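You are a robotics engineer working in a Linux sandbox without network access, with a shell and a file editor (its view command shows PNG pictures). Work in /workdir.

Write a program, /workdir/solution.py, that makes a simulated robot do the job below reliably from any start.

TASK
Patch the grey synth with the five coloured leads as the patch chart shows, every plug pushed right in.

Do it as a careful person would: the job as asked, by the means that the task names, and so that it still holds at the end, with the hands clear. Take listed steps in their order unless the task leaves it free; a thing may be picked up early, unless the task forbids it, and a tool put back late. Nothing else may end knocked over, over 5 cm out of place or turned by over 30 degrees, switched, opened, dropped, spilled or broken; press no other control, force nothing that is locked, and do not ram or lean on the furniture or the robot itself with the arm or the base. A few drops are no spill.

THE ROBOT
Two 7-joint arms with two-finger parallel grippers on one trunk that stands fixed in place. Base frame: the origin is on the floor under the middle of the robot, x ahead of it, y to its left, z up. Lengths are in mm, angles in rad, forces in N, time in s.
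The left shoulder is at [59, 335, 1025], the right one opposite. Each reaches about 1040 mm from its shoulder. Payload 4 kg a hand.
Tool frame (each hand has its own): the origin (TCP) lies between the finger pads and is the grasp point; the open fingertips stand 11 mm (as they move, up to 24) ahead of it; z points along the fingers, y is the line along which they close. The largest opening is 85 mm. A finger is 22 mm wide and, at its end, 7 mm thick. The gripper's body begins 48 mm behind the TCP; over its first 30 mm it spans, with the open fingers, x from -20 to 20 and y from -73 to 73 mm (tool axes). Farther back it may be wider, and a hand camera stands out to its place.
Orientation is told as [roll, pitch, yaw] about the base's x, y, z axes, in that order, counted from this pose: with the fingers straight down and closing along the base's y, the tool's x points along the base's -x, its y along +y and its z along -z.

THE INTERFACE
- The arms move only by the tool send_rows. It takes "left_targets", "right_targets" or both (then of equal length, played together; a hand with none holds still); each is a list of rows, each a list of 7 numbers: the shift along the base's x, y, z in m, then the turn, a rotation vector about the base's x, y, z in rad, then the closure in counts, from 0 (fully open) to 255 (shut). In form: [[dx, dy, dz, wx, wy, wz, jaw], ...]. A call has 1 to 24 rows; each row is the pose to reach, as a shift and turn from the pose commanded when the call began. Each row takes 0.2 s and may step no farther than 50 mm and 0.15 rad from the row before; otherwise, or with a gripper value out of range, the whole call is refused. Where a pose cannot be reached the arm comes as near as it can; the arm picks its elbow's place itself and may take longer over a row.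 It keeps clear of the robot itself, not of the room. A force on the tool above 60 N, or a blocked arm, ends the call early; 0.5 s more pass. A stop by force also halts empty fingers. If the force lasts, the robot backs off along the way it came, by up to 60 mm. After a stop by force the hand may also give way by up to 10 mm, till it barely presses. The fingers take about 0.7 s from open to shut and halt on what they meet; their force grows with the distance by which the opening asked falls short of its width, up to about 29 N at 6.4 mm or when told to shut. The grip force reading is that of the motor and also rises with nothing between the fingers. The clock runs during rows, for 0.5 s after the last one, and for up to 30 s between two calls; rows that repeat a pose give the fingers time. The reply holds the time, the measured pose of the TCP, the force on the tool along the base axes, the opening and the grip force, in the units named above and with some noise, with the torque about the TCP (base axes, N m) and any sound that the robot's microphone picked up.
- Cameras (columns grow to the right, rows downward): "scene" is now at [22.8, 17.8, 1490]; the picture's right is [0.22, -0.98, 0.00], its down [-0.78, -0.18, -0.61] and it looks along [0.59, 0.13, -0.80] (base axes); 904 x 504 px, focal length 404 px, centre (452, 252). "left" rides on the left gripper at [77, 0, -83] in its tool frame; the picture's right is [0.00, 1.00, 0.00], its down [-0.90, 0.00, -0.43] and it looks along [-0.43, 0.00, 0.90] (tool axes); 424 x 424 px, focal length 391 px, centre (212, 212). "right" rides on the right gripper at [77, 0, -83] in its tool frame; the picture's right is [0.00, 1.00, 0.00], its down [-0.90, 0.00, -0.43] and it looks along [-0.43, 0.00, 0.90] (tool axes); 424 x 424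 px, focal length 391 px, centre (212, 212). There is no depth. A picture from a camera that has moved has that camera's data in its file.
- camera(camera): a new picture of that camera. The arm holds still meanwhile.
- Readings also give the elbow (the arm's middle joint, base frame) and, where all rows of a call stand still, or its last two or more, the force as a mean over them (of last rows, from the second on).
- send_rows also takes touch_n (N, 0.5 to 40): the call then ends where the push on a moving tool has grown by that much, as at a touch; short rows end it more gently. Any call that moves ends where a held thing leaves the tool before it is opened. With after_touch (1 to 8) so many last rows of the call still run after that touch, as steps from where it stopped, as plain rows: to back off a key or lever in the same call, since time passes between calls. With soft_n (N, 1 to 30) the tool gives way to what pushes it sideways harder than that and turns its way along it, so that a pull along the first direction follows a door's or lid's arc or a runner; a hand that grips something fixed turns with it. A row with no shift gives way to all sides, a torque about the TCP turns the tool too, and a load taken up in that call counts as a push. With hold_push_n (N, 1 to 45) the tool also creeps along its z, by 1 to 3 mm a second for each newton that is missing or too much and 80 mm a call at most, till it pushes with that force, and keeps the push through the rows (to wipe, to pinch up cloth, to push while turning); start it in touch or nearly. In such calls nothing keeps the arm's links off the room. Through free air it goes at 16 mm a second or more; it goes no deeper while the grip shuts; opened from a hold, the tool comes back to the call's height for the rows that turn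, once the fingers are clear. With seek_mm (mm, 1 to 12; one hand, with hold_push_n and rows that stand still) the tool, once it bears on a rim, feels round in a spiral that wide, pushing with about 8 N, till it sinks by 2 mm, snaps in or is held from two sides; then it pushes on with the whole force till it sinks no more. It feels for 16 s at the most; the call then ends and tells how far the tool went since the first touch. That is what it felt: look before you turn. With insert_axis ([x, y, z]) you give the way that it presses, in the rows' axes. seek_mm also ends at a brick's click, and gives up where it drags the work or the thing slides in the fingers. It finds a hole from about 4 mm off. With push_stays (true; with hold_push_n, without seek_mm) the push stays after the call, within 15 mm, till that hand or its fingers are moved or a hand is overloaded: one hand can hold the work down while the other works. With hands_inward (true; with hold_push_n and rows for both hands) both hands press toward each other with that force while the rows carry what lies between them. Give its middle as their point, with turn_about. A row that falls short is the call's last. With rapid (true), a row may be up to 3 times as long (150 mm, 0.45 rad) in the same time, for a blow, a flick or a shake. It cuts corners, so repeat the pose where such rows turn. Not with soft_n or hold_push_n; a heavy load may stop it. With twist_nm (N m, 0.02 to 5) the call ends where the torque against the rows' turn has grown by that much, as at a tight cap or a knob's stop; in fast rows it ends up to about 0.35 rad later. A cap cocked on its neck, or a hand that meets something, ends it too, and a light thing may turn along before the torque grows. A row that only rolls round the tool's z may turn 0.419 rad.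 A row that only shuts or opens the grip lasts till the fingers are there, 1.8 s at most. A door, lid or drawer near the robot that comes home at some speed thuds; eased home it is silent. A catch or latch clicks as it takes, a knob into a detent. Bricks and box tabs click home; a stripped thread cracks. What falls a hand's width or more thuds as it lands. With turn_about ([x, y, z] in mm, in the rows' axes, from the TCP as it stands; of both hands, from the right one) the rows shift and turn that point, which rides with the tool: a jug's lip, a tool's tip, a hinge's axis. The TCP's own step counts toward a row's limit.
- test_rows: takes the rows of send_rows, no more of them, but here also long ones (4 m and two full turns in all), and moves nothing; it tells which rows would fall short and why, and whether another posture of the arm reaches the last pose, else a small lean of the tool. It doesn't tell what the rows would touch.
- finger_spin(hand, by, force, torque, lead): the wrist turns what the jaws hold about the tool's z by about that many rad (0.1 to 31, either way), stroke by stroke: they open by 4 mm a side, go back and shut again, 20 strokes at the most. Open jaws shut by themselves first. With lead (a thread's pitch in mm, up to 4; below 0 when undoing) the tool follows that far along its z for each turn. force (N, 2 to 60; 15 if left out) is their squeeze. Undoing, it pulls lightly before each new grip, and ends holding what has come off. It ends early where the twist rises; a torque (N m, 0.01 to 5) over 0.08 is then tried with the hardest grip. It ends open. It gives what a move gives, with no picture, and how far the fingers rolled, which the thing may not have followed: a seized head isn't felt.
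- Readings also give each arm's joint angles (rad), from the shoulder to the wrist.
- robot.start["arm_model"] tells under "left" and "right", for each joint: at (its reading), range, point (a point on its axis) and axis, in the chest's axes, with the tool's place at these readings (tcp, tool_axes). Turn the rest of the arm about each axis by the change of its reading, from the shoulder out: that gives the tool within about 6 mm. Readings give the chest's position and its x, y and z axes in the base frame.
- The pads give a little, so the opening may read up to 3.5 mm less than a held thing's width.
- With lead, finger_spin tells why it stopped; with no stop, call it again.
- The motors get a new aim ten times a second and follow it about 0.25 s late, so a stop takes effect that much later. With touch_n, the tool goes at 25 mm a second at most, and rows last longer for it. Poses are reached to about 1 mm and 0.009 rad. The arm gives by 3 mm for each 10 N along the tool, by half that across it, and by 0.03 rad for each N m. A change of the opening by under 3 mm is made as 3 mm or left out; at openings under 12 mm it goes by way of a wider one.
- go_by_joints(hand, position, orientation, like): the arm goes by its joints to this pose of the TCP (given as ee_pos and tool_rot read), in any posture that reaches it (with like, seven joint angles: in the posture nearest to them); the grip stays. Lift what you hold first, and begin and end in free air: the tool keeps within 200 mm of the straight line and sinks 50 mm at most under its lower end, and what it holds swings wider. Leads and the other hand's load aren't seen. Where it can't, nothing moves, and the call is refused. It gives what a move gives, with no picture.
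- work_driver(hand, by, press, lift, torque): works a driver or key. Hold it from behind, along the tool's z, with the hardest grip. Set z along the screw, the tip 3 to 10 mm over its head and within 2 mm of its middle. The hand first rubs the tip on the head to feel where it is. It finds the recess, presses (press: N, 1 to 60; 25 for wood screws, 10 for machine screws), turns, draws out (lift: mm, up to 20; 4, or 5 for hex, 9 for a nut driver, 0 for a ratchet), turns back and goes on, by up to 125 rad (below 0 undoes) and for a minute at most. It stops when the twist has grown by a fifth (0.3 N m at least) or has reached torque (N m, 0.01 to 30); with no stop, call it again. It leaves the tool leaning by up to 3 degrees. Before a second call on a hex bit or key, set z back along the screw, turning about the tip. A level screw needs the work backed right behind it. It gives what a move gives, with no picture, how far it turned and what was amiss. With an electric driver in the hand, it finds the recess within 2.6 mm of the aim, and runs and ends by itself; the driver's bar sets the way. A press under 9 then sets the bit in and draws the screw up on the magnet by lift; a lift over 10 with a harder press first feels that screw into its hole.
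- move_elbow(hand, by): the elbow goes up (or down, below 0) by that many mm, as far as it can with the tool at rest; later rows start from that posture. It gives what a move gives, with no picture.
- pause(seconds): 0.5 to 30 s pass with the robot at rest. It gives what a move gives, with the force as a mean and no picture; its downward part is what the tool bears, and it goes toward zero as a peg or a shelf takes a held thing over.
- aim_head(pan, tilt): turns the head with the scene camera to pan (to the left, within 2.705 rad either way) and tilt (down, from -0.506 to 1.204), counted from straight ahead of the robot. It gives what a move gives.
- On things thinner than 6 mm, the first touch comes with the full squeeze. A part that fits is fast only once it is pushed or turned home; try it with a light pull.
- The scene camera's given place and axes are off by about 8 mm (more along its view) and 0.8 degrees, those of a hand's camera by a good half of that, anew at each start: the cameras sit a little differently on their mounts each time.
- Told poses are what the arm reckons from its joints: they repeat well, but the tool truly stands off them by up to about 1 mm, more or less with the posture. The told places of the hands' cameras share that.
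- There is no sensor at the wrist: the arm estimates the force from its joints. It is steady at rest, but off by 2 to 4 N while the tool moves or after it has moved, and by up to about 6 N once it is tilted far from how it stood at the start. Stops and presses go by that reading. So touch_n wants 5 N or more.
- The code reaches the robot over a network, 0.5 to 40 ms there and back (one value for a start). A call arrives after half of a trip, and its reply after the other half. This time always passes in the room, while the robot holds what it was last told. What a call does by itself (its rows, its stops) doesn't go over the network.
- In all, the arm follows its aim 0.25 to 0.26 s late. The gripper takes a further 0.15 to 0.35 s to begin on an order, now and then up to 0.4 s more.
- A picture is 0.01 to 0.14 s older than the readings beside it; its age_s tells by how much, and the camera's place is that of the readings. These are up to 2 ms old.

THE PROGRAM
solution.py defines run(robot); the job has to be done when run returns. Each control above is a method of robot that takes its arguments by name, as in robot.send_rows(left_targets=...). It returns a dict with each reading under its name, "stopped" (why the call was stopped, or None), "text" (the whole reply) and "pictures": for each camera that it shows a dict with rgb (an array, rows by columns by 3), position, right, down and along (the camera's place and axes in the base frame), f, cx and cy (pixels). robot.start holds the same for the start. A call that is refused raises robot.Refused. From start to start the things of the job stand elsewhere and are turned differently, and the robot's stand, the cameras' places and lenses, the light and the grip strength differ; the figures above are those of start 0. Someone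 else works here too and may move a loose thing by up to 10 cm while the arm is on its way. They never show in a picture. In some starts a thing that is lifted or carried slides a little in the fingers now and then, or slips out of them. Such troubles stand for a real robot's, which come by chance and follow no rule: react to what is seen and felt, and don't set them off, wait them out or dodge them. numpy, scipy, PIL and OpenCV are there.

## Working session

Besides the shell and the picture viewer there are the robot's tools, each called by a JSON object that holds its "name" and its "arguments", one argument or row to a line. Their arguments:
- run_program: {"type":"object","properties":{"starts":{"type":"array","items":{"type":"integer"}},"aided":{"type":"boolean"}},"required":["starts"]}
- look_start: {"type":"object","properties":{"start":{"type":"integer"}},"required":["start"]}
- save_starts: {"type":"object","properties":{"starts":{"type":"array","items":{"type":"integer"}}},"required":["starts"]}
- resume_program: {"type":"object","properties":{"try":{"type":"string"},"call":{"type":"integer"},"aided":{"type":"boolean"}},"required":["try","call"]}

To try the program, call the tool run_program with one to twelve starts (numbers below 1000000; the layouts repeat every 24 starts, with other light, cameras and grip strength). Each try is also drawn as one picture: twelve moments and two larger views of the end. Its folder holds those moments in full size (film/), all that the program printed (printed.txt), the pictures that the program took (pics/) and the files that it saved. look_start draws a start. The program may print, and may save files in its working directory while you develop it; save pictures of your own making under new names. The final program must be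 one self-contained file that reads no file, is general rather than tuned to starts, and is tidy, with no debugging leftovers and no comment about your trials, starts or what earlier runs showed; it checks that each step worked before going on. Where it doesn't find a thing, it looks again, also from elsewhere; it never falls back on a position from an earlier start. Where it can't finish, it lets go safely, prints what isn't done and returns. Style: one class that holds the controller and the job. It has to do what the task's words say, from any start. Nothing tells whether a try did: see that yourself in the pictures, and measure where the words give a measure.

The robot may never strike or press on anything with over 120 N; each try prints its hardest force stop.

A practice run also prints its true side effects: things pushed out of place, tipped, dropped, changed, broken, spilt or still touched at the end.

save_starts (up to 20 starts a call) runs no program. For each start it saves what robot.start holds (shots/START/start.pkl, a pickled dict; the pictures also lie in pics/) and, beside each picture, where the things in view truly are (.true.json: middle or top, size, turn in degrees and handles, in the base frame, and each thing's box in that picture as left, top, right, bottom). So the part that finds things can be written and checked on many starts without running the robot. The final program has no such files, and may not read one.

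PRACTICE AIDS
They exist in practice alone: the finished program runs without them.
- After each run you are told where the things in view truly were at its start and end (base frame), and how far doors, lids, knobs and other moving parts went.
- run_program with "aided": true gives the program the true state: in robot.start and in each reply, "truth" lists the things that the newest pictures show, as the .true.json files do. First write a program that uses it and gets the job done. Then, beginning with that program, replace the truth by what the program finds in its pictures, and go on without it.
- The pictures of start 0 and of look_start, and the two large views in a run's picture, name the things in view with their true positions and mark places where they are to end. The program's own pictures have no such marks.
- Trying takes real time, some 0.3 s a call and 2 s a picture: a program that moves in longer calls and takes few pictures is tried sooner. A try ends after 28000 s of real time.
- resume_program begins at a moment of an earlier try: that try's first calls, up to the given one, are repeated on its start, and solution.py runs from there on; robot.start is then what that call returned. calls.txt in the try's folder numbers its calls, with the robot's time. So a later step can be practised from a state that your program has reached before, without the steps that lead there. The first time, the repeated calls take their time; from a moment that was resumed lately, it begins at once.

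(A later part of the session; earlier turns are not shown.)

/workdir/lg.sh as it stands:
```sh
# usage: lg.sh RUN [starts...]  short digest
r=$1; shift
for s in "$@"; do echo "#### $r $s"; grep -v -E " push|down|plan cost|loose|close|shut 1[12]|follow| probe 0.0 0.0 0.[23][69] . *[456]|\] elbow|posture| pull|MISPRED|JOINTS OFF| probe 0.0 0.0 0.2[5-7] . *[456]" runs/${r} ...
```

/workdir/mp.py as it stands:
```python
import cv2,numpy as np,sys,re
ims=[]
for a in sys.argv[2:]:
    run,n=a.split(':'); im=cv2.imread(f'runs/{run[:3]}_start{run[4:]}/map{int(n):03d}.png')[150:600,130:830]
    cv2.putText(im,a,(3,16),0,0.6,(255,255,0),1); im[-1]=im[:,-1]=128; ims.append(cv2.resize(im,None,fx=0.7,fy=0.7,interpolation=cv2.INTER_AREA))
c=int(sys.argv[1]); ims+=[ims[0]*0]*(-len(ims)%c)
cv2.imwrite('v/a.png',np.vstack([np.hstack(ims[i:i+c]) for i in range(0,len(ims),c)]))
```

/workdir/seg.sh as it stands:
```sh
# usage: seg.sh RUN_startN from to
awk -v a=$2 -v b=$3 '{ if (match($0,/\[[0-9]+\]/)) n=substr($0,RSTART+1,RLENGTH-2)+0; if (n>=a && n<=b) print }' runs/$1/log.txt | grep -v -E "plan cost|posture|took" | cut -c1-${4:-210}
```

View /workdir/v/a.png

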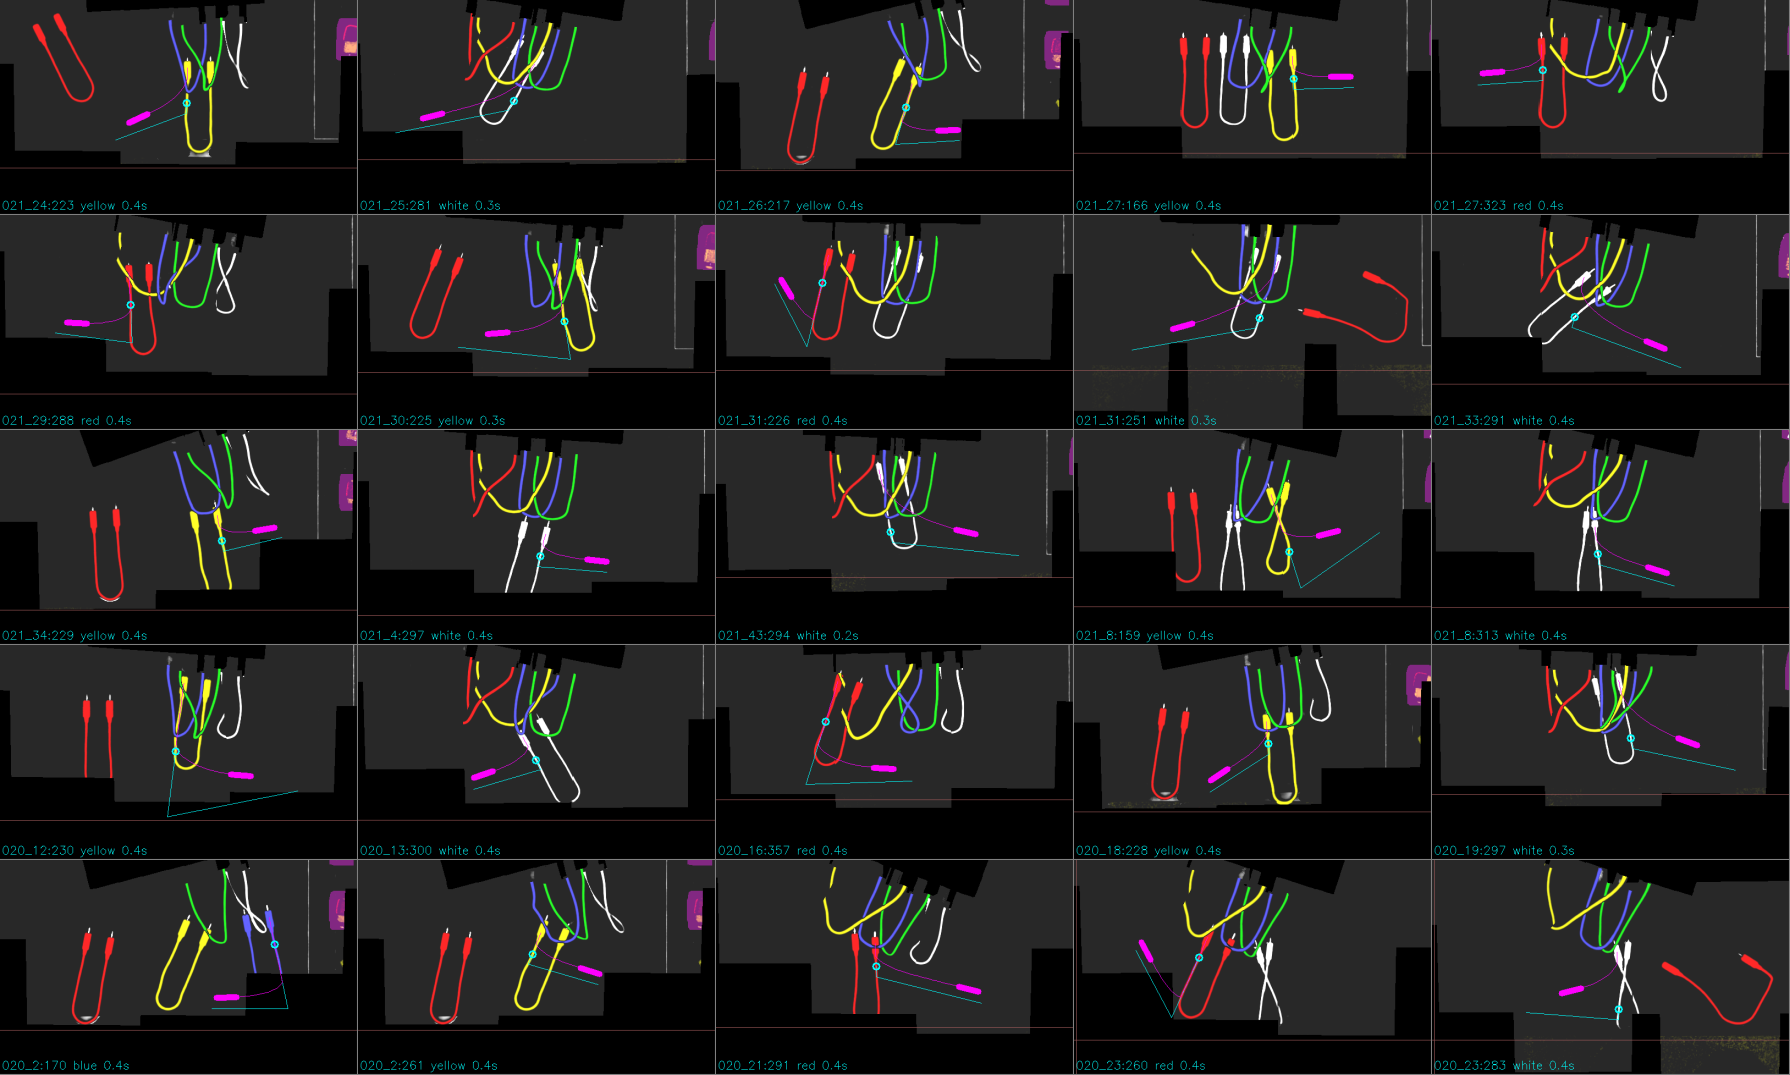

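{"name": "run_program", "arguments": {
  "starts": [26,27,31,32,43,25,36,47],
  "aided": true
}}

```text
start 26: the program ran to its end; ended at 840 s after 427 calls; force stops 0; side effects: none; picture: runs/023_start26/film.png
truly, at the start (base frame, mm): green patch lead middle [613.0, 293.0, 733.0]; green plug middle [703.0, 319.0, 736.0], turned -86.0 degrees; green plug middle [706.0, 277.0, 736.0], turned -86.0 degrees; red patch lead middle [463.0, 219.0, 733.0]; red plug middle [557.0, 223.0, 736.0], turned -101.0 degrees; red plug middle [549.0, 181.0, 736.0], turned -101.0 degrees; white patch lead middle [490.0, 142.0, 733.0]; white plug middle [583.0, 137.0, 736.0], turned -106.0 degrees; white plug middle [572.0, 96.0, 736.0], turned -106.0 degrees; yellow patch lead middle [488.0, 61.0, 733.0]; yellow plug middle [581.0, 46.0, 736.0], turned -112.0 degrees; yellow plug middle [565.0, 7.0, 736.0], turned -112.0 degrees; blue patch lead middle [504.0, -106.0, 733.0]; blue plug middle [590.0, -68.0, 736.0], turned -79.0 degrees; blue plug middle [598.0, -109.0, 736.0], turned -79.0 degrees; model head middle [511.0, -256.0, 740.0], turned -60.0 degrees
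truly, at the end (base frame, mm): green patch lead middle [607.0, -2.0, 762.0]; green plug middle [683.0, 49.0, 767.0], turned -76.0 degrees; green plug middle [697.0, -7.0, 802.0], turned -76.0 degrees; red patch lead middle [578.0, 112.0, 766.0]; red plug middle [650.0, 178.0, 802.0], turned -76.0 degrees; red plug middle [673.0, 85.0, 767.0], turned -76.0 degrees; white patch lead middle [624.0, -68.0, 763.0]; white plug middle [706.0, -43.0, 802.0], turned -76.0 degrees; white plug middle [711.0, -62.0, 767.0], turned -76.0 degrees; yellow patch lead middle [591.0, 72.0, 768.0]; yellow plug middle [655.0, 159.0, 767.0], turned -76.0 degrees; yellow plug middle [687.0, 30.0, 802.0], turned -76.0 degrees; blue patch lead middle [603.0, 15.0, 766.0]; blue plug middle [692.0, 12.0, 767.0], turned 105.0 degrees; blue plug middle [678.0, 67.0, 802.0], turned -76.0 degrees; patch synth middle [740.0, 73.0, 780.0], turned -76.0 degrees
filled 10 time 839.9 attempts 13

start 27: the program ran to its end; ended at 879 s after 419 calls; force stops 0; side effects: none; picture: runs/023_start27/film.png
truly, at the start (base frame, mm): green patch lead middle [431.0, 274.0, 733.0]; green plug middle [506.0, 327.0, 736.0], turned -65.0 degrees; green plug middle [524.0, 294.0, 736.0], turned -69.0 degrees; red patch lead middle [457.0, 208.0, 733.0]; red plug middle [548.0, 228.0, 736.0], turned -87.0 degrees; red plug middle [548.0, 186.0, 736.0], turned -93.0 degrees; white patch lead middle [460.0, 137.0, 733.0]; white plug middle [552.0, 156.0, 736.0], turned -91.0 degrees; white plug middle [551.0, 114.0, 736.0], turned -91.0 degrees; yellow patch lead middle [434.0, 46.0, 733.0]; yellow plug middle [525.0, 71.0, 736.0], turned -88.0 degrees; yellow plug middle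 [527.0, 29.0, 736.0], turned -88.0 degrees; blue patch lead middle [436.0, -50.0, 733.0]; blue plug middle [524.0, -17.0, 736.0], turned -83.0 degrees; blue plug middle [530.0, -59.0, 736.0], turned -83.0 degrees; lamp arm middle [558.0, -238.0, 759.0], turned -100.0 degrees
truly, at the end (base frame, mm): green patch lead middle [518.0, 81.0, 781.0]; green plug middle [598.0, 44.0, 802.0], turned 82.0 degrees; green plug middle [607.0, 100.0, 767.0], turned -99.0 degrees; red patch lead middle [536.0, 198.0, 765.0]; red plug middle [628.0, 232.0, 802.0], turned -99.0 degrees; red plug middle [613.0, 138.0, 767.0], turned -99.0 degrees; white patch lead middle [506.0, 8.0, 775.0]; white plug middle [590.0, -12.0, 767.0], turned -99.0 degrees; white plug middle [593.0, 6.0, 802.0], turned 81.0 degrees; yellow patch lead middle [532.0, 157.0, 765.0]; yellow plug middle [625.0, 213.0, 767.0], turned -99.0 degrees; yellow plug middle [604.0, 82.0, 802.0], turned -99.0 degrees; blue patch lead middle [524.0, 115.0, 761.0]; blue plug middle [610.0, 119.0, 802.0], turned -100.0 degrees; blue plug middle [601.0, 63.0, 767.0], turned -99.0 degrees; patch synth middle [670.0, 100.0, 780.0], turned -99.0 degrees
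filled 10 time 878.8 attempts 12

start 31: the program ran to its end; ended at 1132 s after 619 calls; force stops 0; side effects: none; picture: runs/023_start31/film.png
truly, at the start (base frame, mm): green patch lead middle [603.0, 352.0, 733.0]; green plug middle [690.0, 387.0, 736.0], turned -81.0 degrees; green plug middle [697.0, 345.0, 736.0], turned -81.0 degrees; red patch lead middle [501.0, 248.0, 733.0]; red plug middle [595.0, 249.0, 736.0], turned -103.0 degrees; red plug middle [586.0, 208.0, 736.0], turned -102.0 degrees; white patch lead middle [502.0, 133.0, 733.0]; white plug middle [595.0, 126.0, 736.0], turned -107.0 degrees; white plug middle [583.0, 86.0, 736.0], turned -107.0 degrees; yellow patch lead middle [454.0, 39.0, 733.0]; yellow plug middle [548.0, 43.0, 736.0], turned -100.0 degrees; yellow plug middle [541.0, 2.0, 736.0], turned -100.0 degrees; blue patch lead middle [595.0, -146.0, 733.0]; blue plug middle [666.0, -85.0, 736.0], turned -62.0 degrees; blue plug middle [685.0, -122.0, 736.0], turned -62.0 degrees; patch synth middle [709.0, 132.0, 780.0], turned -91.0 degrees
truly, at the end (base frame, mm): green patch lead middle [559.0, 96.0, 767.0]; green plug middle [647.0, 124.0, 767.0], turned -91.0 degrees; green plug middle [646.0, 67.0, 802.0], turned -91.0 degrees; red patch lead middle [564.0, 218.0, 786.0]; red plug middle [648.0, 162.0, 767.0], turned -91.0 degrees; red plug middle [650.0, 257.0, 802.0], turned 89.0 degrees; white patch lead middle [557.0, 23.0, 771.0]; white plug middle [645.0, 10.0, 767.0], turned 92.0 degrees; white plug middle [646.0, 29.0, 802.0], turned -91.0 degrees; yellow patch lead middle [564.0, 167.0, 778.0]; yellow plug middle [647.0, 105.0, 802.0], turned 89.0 degrees; yellow plug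 middle [649.0, 238.0, 767.0], turned -91.0 degrees; blue patch lead middle [560.0, 122.0, 764.0]; blue plug middle [648.0, 143.0, 802.0], turned -91.0 degrees; blue plug middle [647.0, 86.0, 767.0], turned -91.0 degrees; patch synth middle [709.0, 132.0, 780.0], turned -91.0 degrees
filled 10 time 1132.4 attempts 14

start 32: the program ran to its end; ended at 1064 s after 534 calls; force stops 0; side effects: none; picture: runs/023_start32/film.png
truly, at the start (base frame, mm): green patch lead middle [596.0, 414.0, 733.0]; green plug middle [687.0, 392.0, 736.0], turned -116.0 degrees; green plug middle [668.0, 354.0, 736.0], turned -116.0 degrees; red patch lead middle [494.0, 269.0, 733.0]; red plug middle [585.0, 295.0, 736.0], turned -87.0 degrees; red plug middle [585.0, 253.0, 736.0], turned -84.0 degrees; white patch lead middle [461.0, 183.0, 733.0]; white plug middle [551.0, 188.0, 736.0], turned -95.0 degrees; white plug middle [553.0, 174.0, 736.0], turned -87.0 degrees; yellow patch lead middle [509.0, 97.0, 736.0]; yellow plug middle [593.0, 111.0, 737.0], turned 108.0 degrees; yellow plug middle [602.0, 85.0, 736.0], turned 77.0 degrees; blue patch lead middle [517.0, 24.0, 733.0]; blue plug middle [616.0, 3.0, 736.0], turned -110.0 degrees; blue plug middle [586.0, -26.0, 736.0], turned -106.0 degrees; model head middle [511.0, -205.0, 740.0], turned -60.0 degrees
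truly, at the end (base frame, mm): green patch lead middle [595.0, 134.0, 766.0]; green plug middle [687.0, 146.0, 767.0], turned -103.0 degrees; green plug middle [674.0, 90.0, 802.0], turned -103.0 degrees; red patch lead middle [626.0, 253.0, 789.0]; red plug middle [696.0, 183.0, 767.0], turned -103.0 degrees; red plug middle [717.0, 275.0, 802.0], turned 77.0 degrees; white patch lead middle [579.0, 55.0, 780.0]; white plug middle [661.0, 34.0, 767.0], turned -103.0 degrees; white plug middle [666.0, 53.0, 802.0], turned 77.0 degrees; yellow patch lead middle [616.0, 210.0, 773.0]; yellow plug middle [713.0, 257.0, 767.0], turned -103.0 degrees; yellow plug middle [683.0, 127.0, 802.0], turned -103.0 degrees; blue patch lead middle [599.0, 154.0, 768.0]; blue plug middle [678.0, 108.0, 767.0], turned 77.0 degrees; blue plug middle [691.0, 164.0, 802.0], turned -103.0 degrees; patch synth middle [749.0, 141.0, 780.0], turned -103.0 degrees
filled 10 time 1064.0 attempts 18

start 43: the program ran to its end; ended at 981 s after 473 calls; force stops 0; side effects: none; picture: runs/023_start43/film.png
truly, at the start (base frame, mm): green patch lead middle [516.0, 381.0, 733.0]; green plug middle [605.0, 353.0, 736.0], turned -120.0 degrees; green plug middle [584.0, 317.0, 736.0], turned -120.0 degrees; red patch lead middle [429.0, 256.0, 733.0]; red plug middle [522.0, 243.0, 736.0], turned -111.0 degrees; red plug middle [507.0, 204.0, 736.0], turned -111.0 degrees; white patch lead middle [450.0, 86.0, 733.0]; white plug middle [536.0, 125.0, 736.0], turned -78.0 degrees; white plug middle [544.0, 84.0, 736.0], turned -78.0 degrees; yellow patch lead middle [454.0, 8.0, 733.0]; yellow plug middle [542.0, 40.0, 736.0], turned -83.0 degrees; yellow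 plug middle [547.0, -2.0, 736.0], turned -83.0 degrees; blue patch lead middle [568.0, -125.0, 733.0]; blue plug middle [662.0, -127.0, 736.0], turned -104.0 degrees; blue plug middle [651.0, -168.0, 736.0], turned -104.0 degrees; patch synth middle [650.0, 102.0, 780.0], turned -92.0 degrees
truly, at the end (base frame, mm): green patch lead middle [506.0, 85.0, 778.0]; green plug middle [587.0, 38.0, 802.0], turned 87.0 degrees; green plug middle [589.0, 95.0, 767.0], turned -92.0 degrees; red patch lead middle [512.0, 192.0, 764.0]; red plug middle [595.0, 228.0, 802.0], turned -92.0 degrees; red plug middle [591.0, 133.0, 767.0], turned -93.0 degrees; white patch lead middle [499.0, 0.0, 763.0]; white plug middle [585.0, 0.0, 802.0], turned -92.0 degrees; white plug middle [584.0, -19.0, 767.0], turned -93.0 degrees; yellow patch lead middle [507.0, 139.0, 771.0]; yellow plug middle [594.0, 209.0, 767.0], turned -92.0 degrees; yellow plug middle [589.0, 76.0, 802.0], turned -93.0 degrees; blue patch lead middle [502.0, 94.0, 764.0]; blue plug middle [588.0, 57.0, 767.0], turned 87.0 degrees; blue plug middle [590.0, 114.0, 802.0], turned -93.0 degrees; patch synth middle [651.0, 102.0, 780.0], turned -93.0 degrees
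filled 10 time 981.3 attempts 12

start 25: the program ran to its end; ended at 857 s after 427 calls; force stops 0; side effects: none; picture: runs/023_start25/film.png
truly, at the start (base frame, mm): green patch lead middle [603.0, 371.0, 733.0]; green plug middle [693.0, 398.0, 736.0], turned -85.0 degrees; green plug middle [696.0, 357.0, 736.0], turned -85.0 degrees; red patch lead middle [508.0, 251.0, 733.0]; red plug middle [602.0, 258.0, 736.0], turned -99.0 degrees; red plug middle [595.0, 217.0, 736.0], turned -99.0 degrees; white patch lead middle [515.0, 157.0, 733.0]; white plug middle [605.0, 129.0, 736.0], turned -120.0 degrees; white plug middle [584.0, 93.0, 736.0], turned -120.0 degrees; yellow patch lead middle [488.0, 26.0, 733.0]; yellow plug middle [579.0, 51.0, 736.0], turned -87.0 degrees; yellow plug middle [581.0, 9.0, 736.0], turned -87.0 degrees; blue patch lead middle [483.0, -102.0, 733.0]; blue plug middle [576.0, -87.0, 736.0], turned -94.0 degrees; blue plug middle [573.0, -129.0, 736.0], turned -94.0 degrees; model head middle [511.0, -255.0, 740.0], turned -60.0 degrees
truly, at the end (base frame, mm): green patch lead middle [574.0, 73.0, 784.0]; green plug middle [656.0, 37.0, 802.0], turned 81.0 degrees; green plug middle [665.0, 93.0, 767.0], turned -99.0 degrees; red patch lead middle [596.0, 196.0, 788.0]; red plug middle [671.0, 130.0, 767.0], turned -99.0 degrees; red plug middle [686.0, 224.0, 802.0], turned 81.0 degrees; white patch lead middle [563.0, 1.0, 774.0]; white plug middle [647.0, -20.0, 767.0], turned -99.0 degrees; white plug middle [650.0, -1.0, 802.0], turned 81.0 degrees; yellow patch lead middle [590.0, 148.0, 785.0]; yellow plug middle [662.0, 74.0, 802.0], turned 81.0 degrees; yellow plug middle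 [684.0, 205.0, 767.0], turned -99.0 degrees; blue patch lead middle [576.0, 97.0, 771.0]; blue plug middle [659.0, 55.0, 767.0], turned 81.0 degrees; blue plug middle [668.0, 112.0, 802.0], turned -100.0 degrees; patch synth middle [728.0, 92.0, 780.0], turned -99.0 degrees
filled 10 time 856.8 attempts 14

start 36: the program ran to its end; ended at 882 s after 426 calls; force stops 0; side effects: none; picture: runs/023_start36/film.png
truly, at the start (base frame, mm): green patch lead middle [566.0, 461.0, 733.0]; green plug middle [654.0, 492.0, 736.0], turned -83.0 degrees; green plug middle [659.0, 450.0, 736.0], turned -83.0 degrees; red patch lead middle [466.0, 386.0, 733.0]; red plug middle [558.0, 407.0, 736.0], turned -90.0 degrees; red plug middle [558.0, 365.0, 736.0], turned -90.0 degrees; white patch lead middle [512.0, 323.0, 733.0]; white plug middle [605.0, 335.0, 736.0], turned -95.0 degrees; white plug middle [601.0, 293.0, 736.0], turned -95.0 degrees; yellow patch lead middle [506.0, 222.0, 733.0]; yellow plug middle [599.0, 231.0, 736.0], turned -98.0 degrees; yellow plug middle [594.0, 189.0, 736.0], turned -97.0 degrees; blue patch lead middle [499.0, 44.0, 733.0]; blue plug middle [593.0, 50.0, 736.0], turned -100.0 degrees; blue plug middle [586.0, 9.0, 736.0], turned -100.0 degrees; model head middle [461.0, -156.0, 740.0], turned -60.0 degrees
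truly, at the end (base frame, mm): green patch lead middle [559.0, 213.0, 766.0]; green plug middle [648.0, 236.0, 767.0], turned -94.0 degrees; green plug middle [644.0, 180.0, 802.0], turned -94.0 degrees; red patch lead middle [571.0, 333.0, 788.0]; red plug middle [651.0, 274.0, 767.0], turned -94.0 degrees; red plug middle [658.0, 369.0, 802.0], turned 86.0 degrees; white patch lead middle [555.0, 136.0, 774.0]; white plug middle [640.0, 123.0, 767.0], turned -94.0 degrees; white plug middle [641.0, 142.0, 802.0], turned 86.0 degrees; yellow patch lead middle [567.0, 288.0, 773.0]; yellow plug middle [657.0, 350.0, 767.0], turned -94.0 degrees; yellow plug middle [647.0, 218.0, 802.0], turned -94.0 degrees; blue patch lead middle [561.0, 231.0, 765.0]; blue plug middle [646.0, 199.0, 767.0], turned 86.0 degrees; blue plug middle [650.0, 255.0, 802.0], turned -94.0 degrees; patch synth middle [710.0, 241.0, 780.0], turned -94.0 degrees
filled 10 time 881.6 attempts 12

start 47: the program ran to its end; ended at 917 s after 456 calls; force stops 0; side effects: none; picture: runs/023_start47/film.png
truly, at the start (base frame, mm): green patch lead middle [466.0, 466.0, 733.0]; green plug middle [558.0, 448.0, 736.0], turned -114.0 degrees; green plug middle [542.0, 409.0, 736.0], turned -113.0 degrees; red patch lead middle [487.0, 372.0, 733.0]; red plug middle [579.0, 354.0, 736.0], turned -114.0 degrees; red plug middle [562.0, 316.0, 736.0], turned -114.0 degrees; white patch lead middle [463.0, 246.0, 736.0]; white plug middle [549.0, 263.0, 737.0], turned 107.0 degrees; white plug middle [555.0, 244.0, 736.0], turned 83.0 degrees; yellow patch lead middle [491.0, 156.0, 733.0]; yellow plug middle [586.0, 149.0, 736.0], turned -102.0 degrees; yellow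 plug middle [572.0, 111.0, 736.0], turned -109.0 degrees; blue patch lead middle [454.0, 45.0, 733.0]; blue plug middle [545.0, 65.0, 736.0], turned -91.0 degrees; blue plug middle [545.0, 23.0, 736.0], turned -91.0 degrees; model head middle [511.0, -155.0, 740.0], turned -60.0 degrees
truly, at the end (base frame, mm): green patch lead middle [599.0, 267.0, 765.0]; green plug middle [692.0, 273.0, 767.0], turned -108.0 degrees; green plug middle [675.0, 219.0, 802.0], turned -108.0 degrees; red patch lead middle [645.0, 386.0, 777.0]; red plug middle [704.0, 309.0, 767.0], turned -108.0 degrees; red plug middle [733.0, 400.0, 802.0], turned -108.0 degrees; white patch lead middle [578.0, 210.0, 776.0]; white plug middle [657.0, 165.0, 767.0], turned 72.0 degrees; white plug middle [663.0, 182.0, 802.0], turned 72.0 degrees; yellow patch lead middle [627.0, 348.0, 779.0]; yellow plug middle [686.0, 255.0, 802.0], turned -108.0 degrees; yellow plug middle [727.0, 381.0, 767.0], turned 72.0 degrees; blue patch lead middle [609.0, 295.0, 785.0]; blue plug middle [680.0, 237.0, 767.0], turned -108.0 degrees; blue plug middle [698.0, 291.0, 802.0], turned 72.0 degrees; patch synth middle [754.0, 263.0, 780.0], turned -108.0 degrees
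filled 10 time 917.0 attempts 13
```

```bash
cd /workdir && cp -r src src_023 && cat > dg.sh <<'EOF'
# usage: dg.sh RUN starts...  only the unusual lines
W=${W:-120} H=400 sh lg.sh "$@" | grep -v -E "\] == (red|green|blue|white|yellow) [0-9]|panel|inspect|\] end|^\[[24]\] NOT ARR" | awk '/ probe /{n++; if(n>2) next} !/ probe /{if(n>2) print "   (" n " probes)"; n=0} {print}'
EOF
sh dg.sh 023 26 27 31 32 43 25 36 47 | grep -v "pinch at"
```

```text
#### 023 26
[113] probe 0.0 0.0 0.52 [ 4.95 -0.27 -1.04] [-4.6 -1.3 0.9] roll 0.52
[221] == yellow lay
[231] tow 2.9 [-46. 155.] [-58. 171.] [ 60. 270.]
[245] == yellow lay
[255] tow 2.9 [ 77. 273.] [ 77. 293.] [-90. 240.]
[268] == yellow lay
[275] == yellow lay
[285] tow 2.9 [-83. 268.] [-91. 286.] [ 90. 240.]
#### 023 27
[167] == yellow lay
[175] tow 3.1 [105. 141.] [109. 161.] [240. 120.]
[276] probe 0.0 0.0 0.26 [ 7.22 0.27 -0.26] [-2.6 1.4 -2.2] roll -0.52
[321] == white lay
[332] tow 2.7 [-26. 188.] [-24. 208.] [-240. 270.]
#### 023 31
[146] probe 0.0 0.0 0.26 [1.56 1.13 1.19] [-10.9 0.5 5.2] roll 0.0
[151] probe 0.0 2.0 0.26 [4.78 0.86 2.03] [-4.9 0.6 0.4] roll 0.0
   (32 probes)
[423] == white lay
[434] tow 2.9 [ 22. 171.] [ 25. 191.] [240. 240.]
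[446] == red lay
[454] tow 2.9 [-128. 130.] [-143. 198.] [ 30. 240.]
[528] == red lay
[537] tow 2.1 [ 18. 236.] [ 19. 256.] [-150. 210.]
#### 023 32
[161] == yellow lay
[170] tow 2.8 [112. 174.] [175. 275.] [240. 120.]
[191] == yellow lay
[201] tow 2.4 [223. 158.] [276. 204.] [ 90. 240.]
[213] == white lay
[224] tow 2.8 [ 39. 231.] [ 61. 298.] [270. 150.]
[237] == yellow lay
[247] tow 2.8 [215. 99.] [235. 94.] [ -0. 270.]
[261] == yellow lay
[271] tow 2.4 [ 18. 277.] [ 28. 294.] [210. 150.]
[348] == yellow lay
[359] tow 1.5 [176. 186.] [194. 194.] [ 30. 270.]
[371] == yellow lay
[380] tow 1.5 [ 31. 272.] [ 41. 290.] [210. 210.]
[393] == yellow lay
#### 023 43
[82] probe 0.0 0.0 0.27 [ 3.92 0.03 -0.75] [-4.2 1.4 -0.4] roll 0.0
[248] stalled [-1.1 -0.4 -1. ] 12.1
[334] probe 0.0 0.0 0.26 [1.38 0.08 0.76] [-9.4 1.4 6.7] roll 0.0
[338] probe 0.0 2.0 0.26 [2.94 0.49 1.99] [-5.2 1.6 -0.4] roll 0.0
   (4 probes)
[376] == white lay
[385] tow 2.9 [ 46. 142.] [ 51. 162.] [210. 210.]
#### 023 25
[303] == white lay
[314] tow 2.4 [-12. 188.] [-36. 254.] [-240. 240.]
[327] == white lay
[338] tow 2.7 [-204. 228.] [-219. 241.] [-60. 270.]
[351] == white lay
#### 023 36
[233] == yellow lay
[244] tow 2.7 [ 12. 192.] [ 5. 312.] [240. 240.]
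[257] == yellow lay
[267] tow 2.7 [195. 229.] [210. 242.] [ -0. 270.]
[279] == yellow lay
#### 023 47
[84] probe 0.0 0.0 0.26 [1.49 1.38 0.62] [-12.8 1. 5.9] roll 0.0
[89] probe 0.0 2.0 0.26 [4.29 0.61 2.19] [-6.2 1.9 3.1] roll 0.0
[246] == red lay
[254] tow 2.9 [ 2. 211.] [ -8. 331.] [-150. 180.]
[266] == white lay
[274] tow 1.9 [ 98. 248.] [105. 267.] [-90. 300.]
[313] probe 0.0 0.0 0.26 [1.25 0.87 0.16] [-9.2 3.4 3.1] roll 0.0
[318] probe 0.0 2.0 0.26 [1.25 0.34 1.06] [-10.5 2.8 3.4] roll 0.0
   (4 probes)
[366] == red lay
[376] tow 2.4 [-144. 196.] [-146. 216.] [-30. 300.]
```

```bash
cd /workdir && python3 mp.py 4 023_26:221 023_26:245 023_26:268 023_26:275 023_32:161 023_32:191 023_32:237 023_32:261 023_32:348 023_32:371 023_32:393 023_25:327 023_25:351 023_36:257 023_36:279 023_31:528 && python3 -c "
import cv2; im=cv2.imread('v/a.png'); cv2.imwrite('v/a.png',cv2.resize(im,None,fx=.8,fy=.8,interpolation=cv2.INTER_AREA))"; grep -E "loose" runs/023_start26/log.txt | sed -n 8,11p;  grep -E "loose" runs/023_start25/log.txt | sed -n 10,13p; sh seg.sh 023_start31 125 330 | grep -v -E "loose|close|down|shut" | cut -c1-100 | awk '/ probe /{n++; if(n>9) next} !/ probe /{n=0} {print}' | head -50
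```

```text
[245] loose R(-151, 108, -26) R(-189, 90, -26) Y(91, 218, -15) Y(77, 217, -26)
[268] loose R(-192, 92, -23)
[275] loose R(-152, 110, -25) R(-190, 92, -26) Y(-51, 199, -28) Y(-61, 189, -35)
[297] loose R(-152, 110, -26) R(-190, 92, -26) Y(-50, 179, 38) Y(105, 166, -22)
[295] loose W(-17, 78, -20) W(-24, 98, 160)
[303] loose W(-17, 78, -20) W(-24, 98, 160)
[327] loose W(-155, 185, -50) W(-162, 169, -59)
[351] loose 
[129] == green 5 (174, 186, -90) room 39 landing None
[142]    follow 5 0.06 [-0.05  0.31  0.02]
[146]  probe 0.0 0.0 0.26 [1.56 1.13 1.19] [-10.9   0.5   5.2] roll 0.0
[151]  probe 0.0 2.0 0.26 [4.78 0.86 2.03] [-4.9  0.6  0.4] roll 0.0
[152]  push 12 [7.28 0.89 1.96] [-8.   2.2  0.8] 
[156]    follow 5 0.05 [ 0.53 -0.16 -0.01]
[164]  probe 0.0 0.0 0.39 [3.8  0.66 0.38] [-5.9  2.5  1.8] roll 0.0
[165]  push 12 [6.57 0.46 0.22] [-10.9   3.1   1.4] 
[169]    follow 5 0.06 [-0.43  0.01 -0.01]
[177]  probe 0.0 0.0 0.16 [ 3.06  0.6  -1.08] [-7.9  1.7  1.6] roll 0.0
[180]  probe 0.0 2.0 0.16 [3.17 0.56 0.1 ] [-6.4  0.4 -0.4] roll 0.0
[185]  probe 0.0 -2.0 0.16 [ 0.22  0.9  -2.76] [-10.1   1.7   2.2] roll 0.0
[190]  probe -1.8 1.0 0.16 [3.17 0.42 0.72] [-7.  -1.1  4.2] roll 0.0
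[195]  probe 1.8 1.0 0.16 [3.02 0.76 0.74] [-6.8  2.   1. ] roll 0.0
[200]  probe -1.8 -1.0 0.16 [ 0.29 -1.02 -1.56] [-10.2   0.2   3.2] roll 0.0
[205]  probe 1.8 -1.0 0.16 [ 0.44  1.68 -0.73] [-10.6   1.4   4.9] roll 0.0
[210]  probe 0.0 4.0 0.16 [0.37 1.6  3.78] [-12.1   2.5   5.2] roll 0.0
[215]  probe -1.8 3.0 0.16 [2.76 0.36 1.7 ] [-8.2  0.7  0.5] roll 0.0
[312]    follow 14 0.17 [-0.13  0.26 -0.03]
[312] inspect b3:-0.9 b11:-0.9 g10:-1.0
[319] == green 5 (173, 186, -93) room 38 landing None
```

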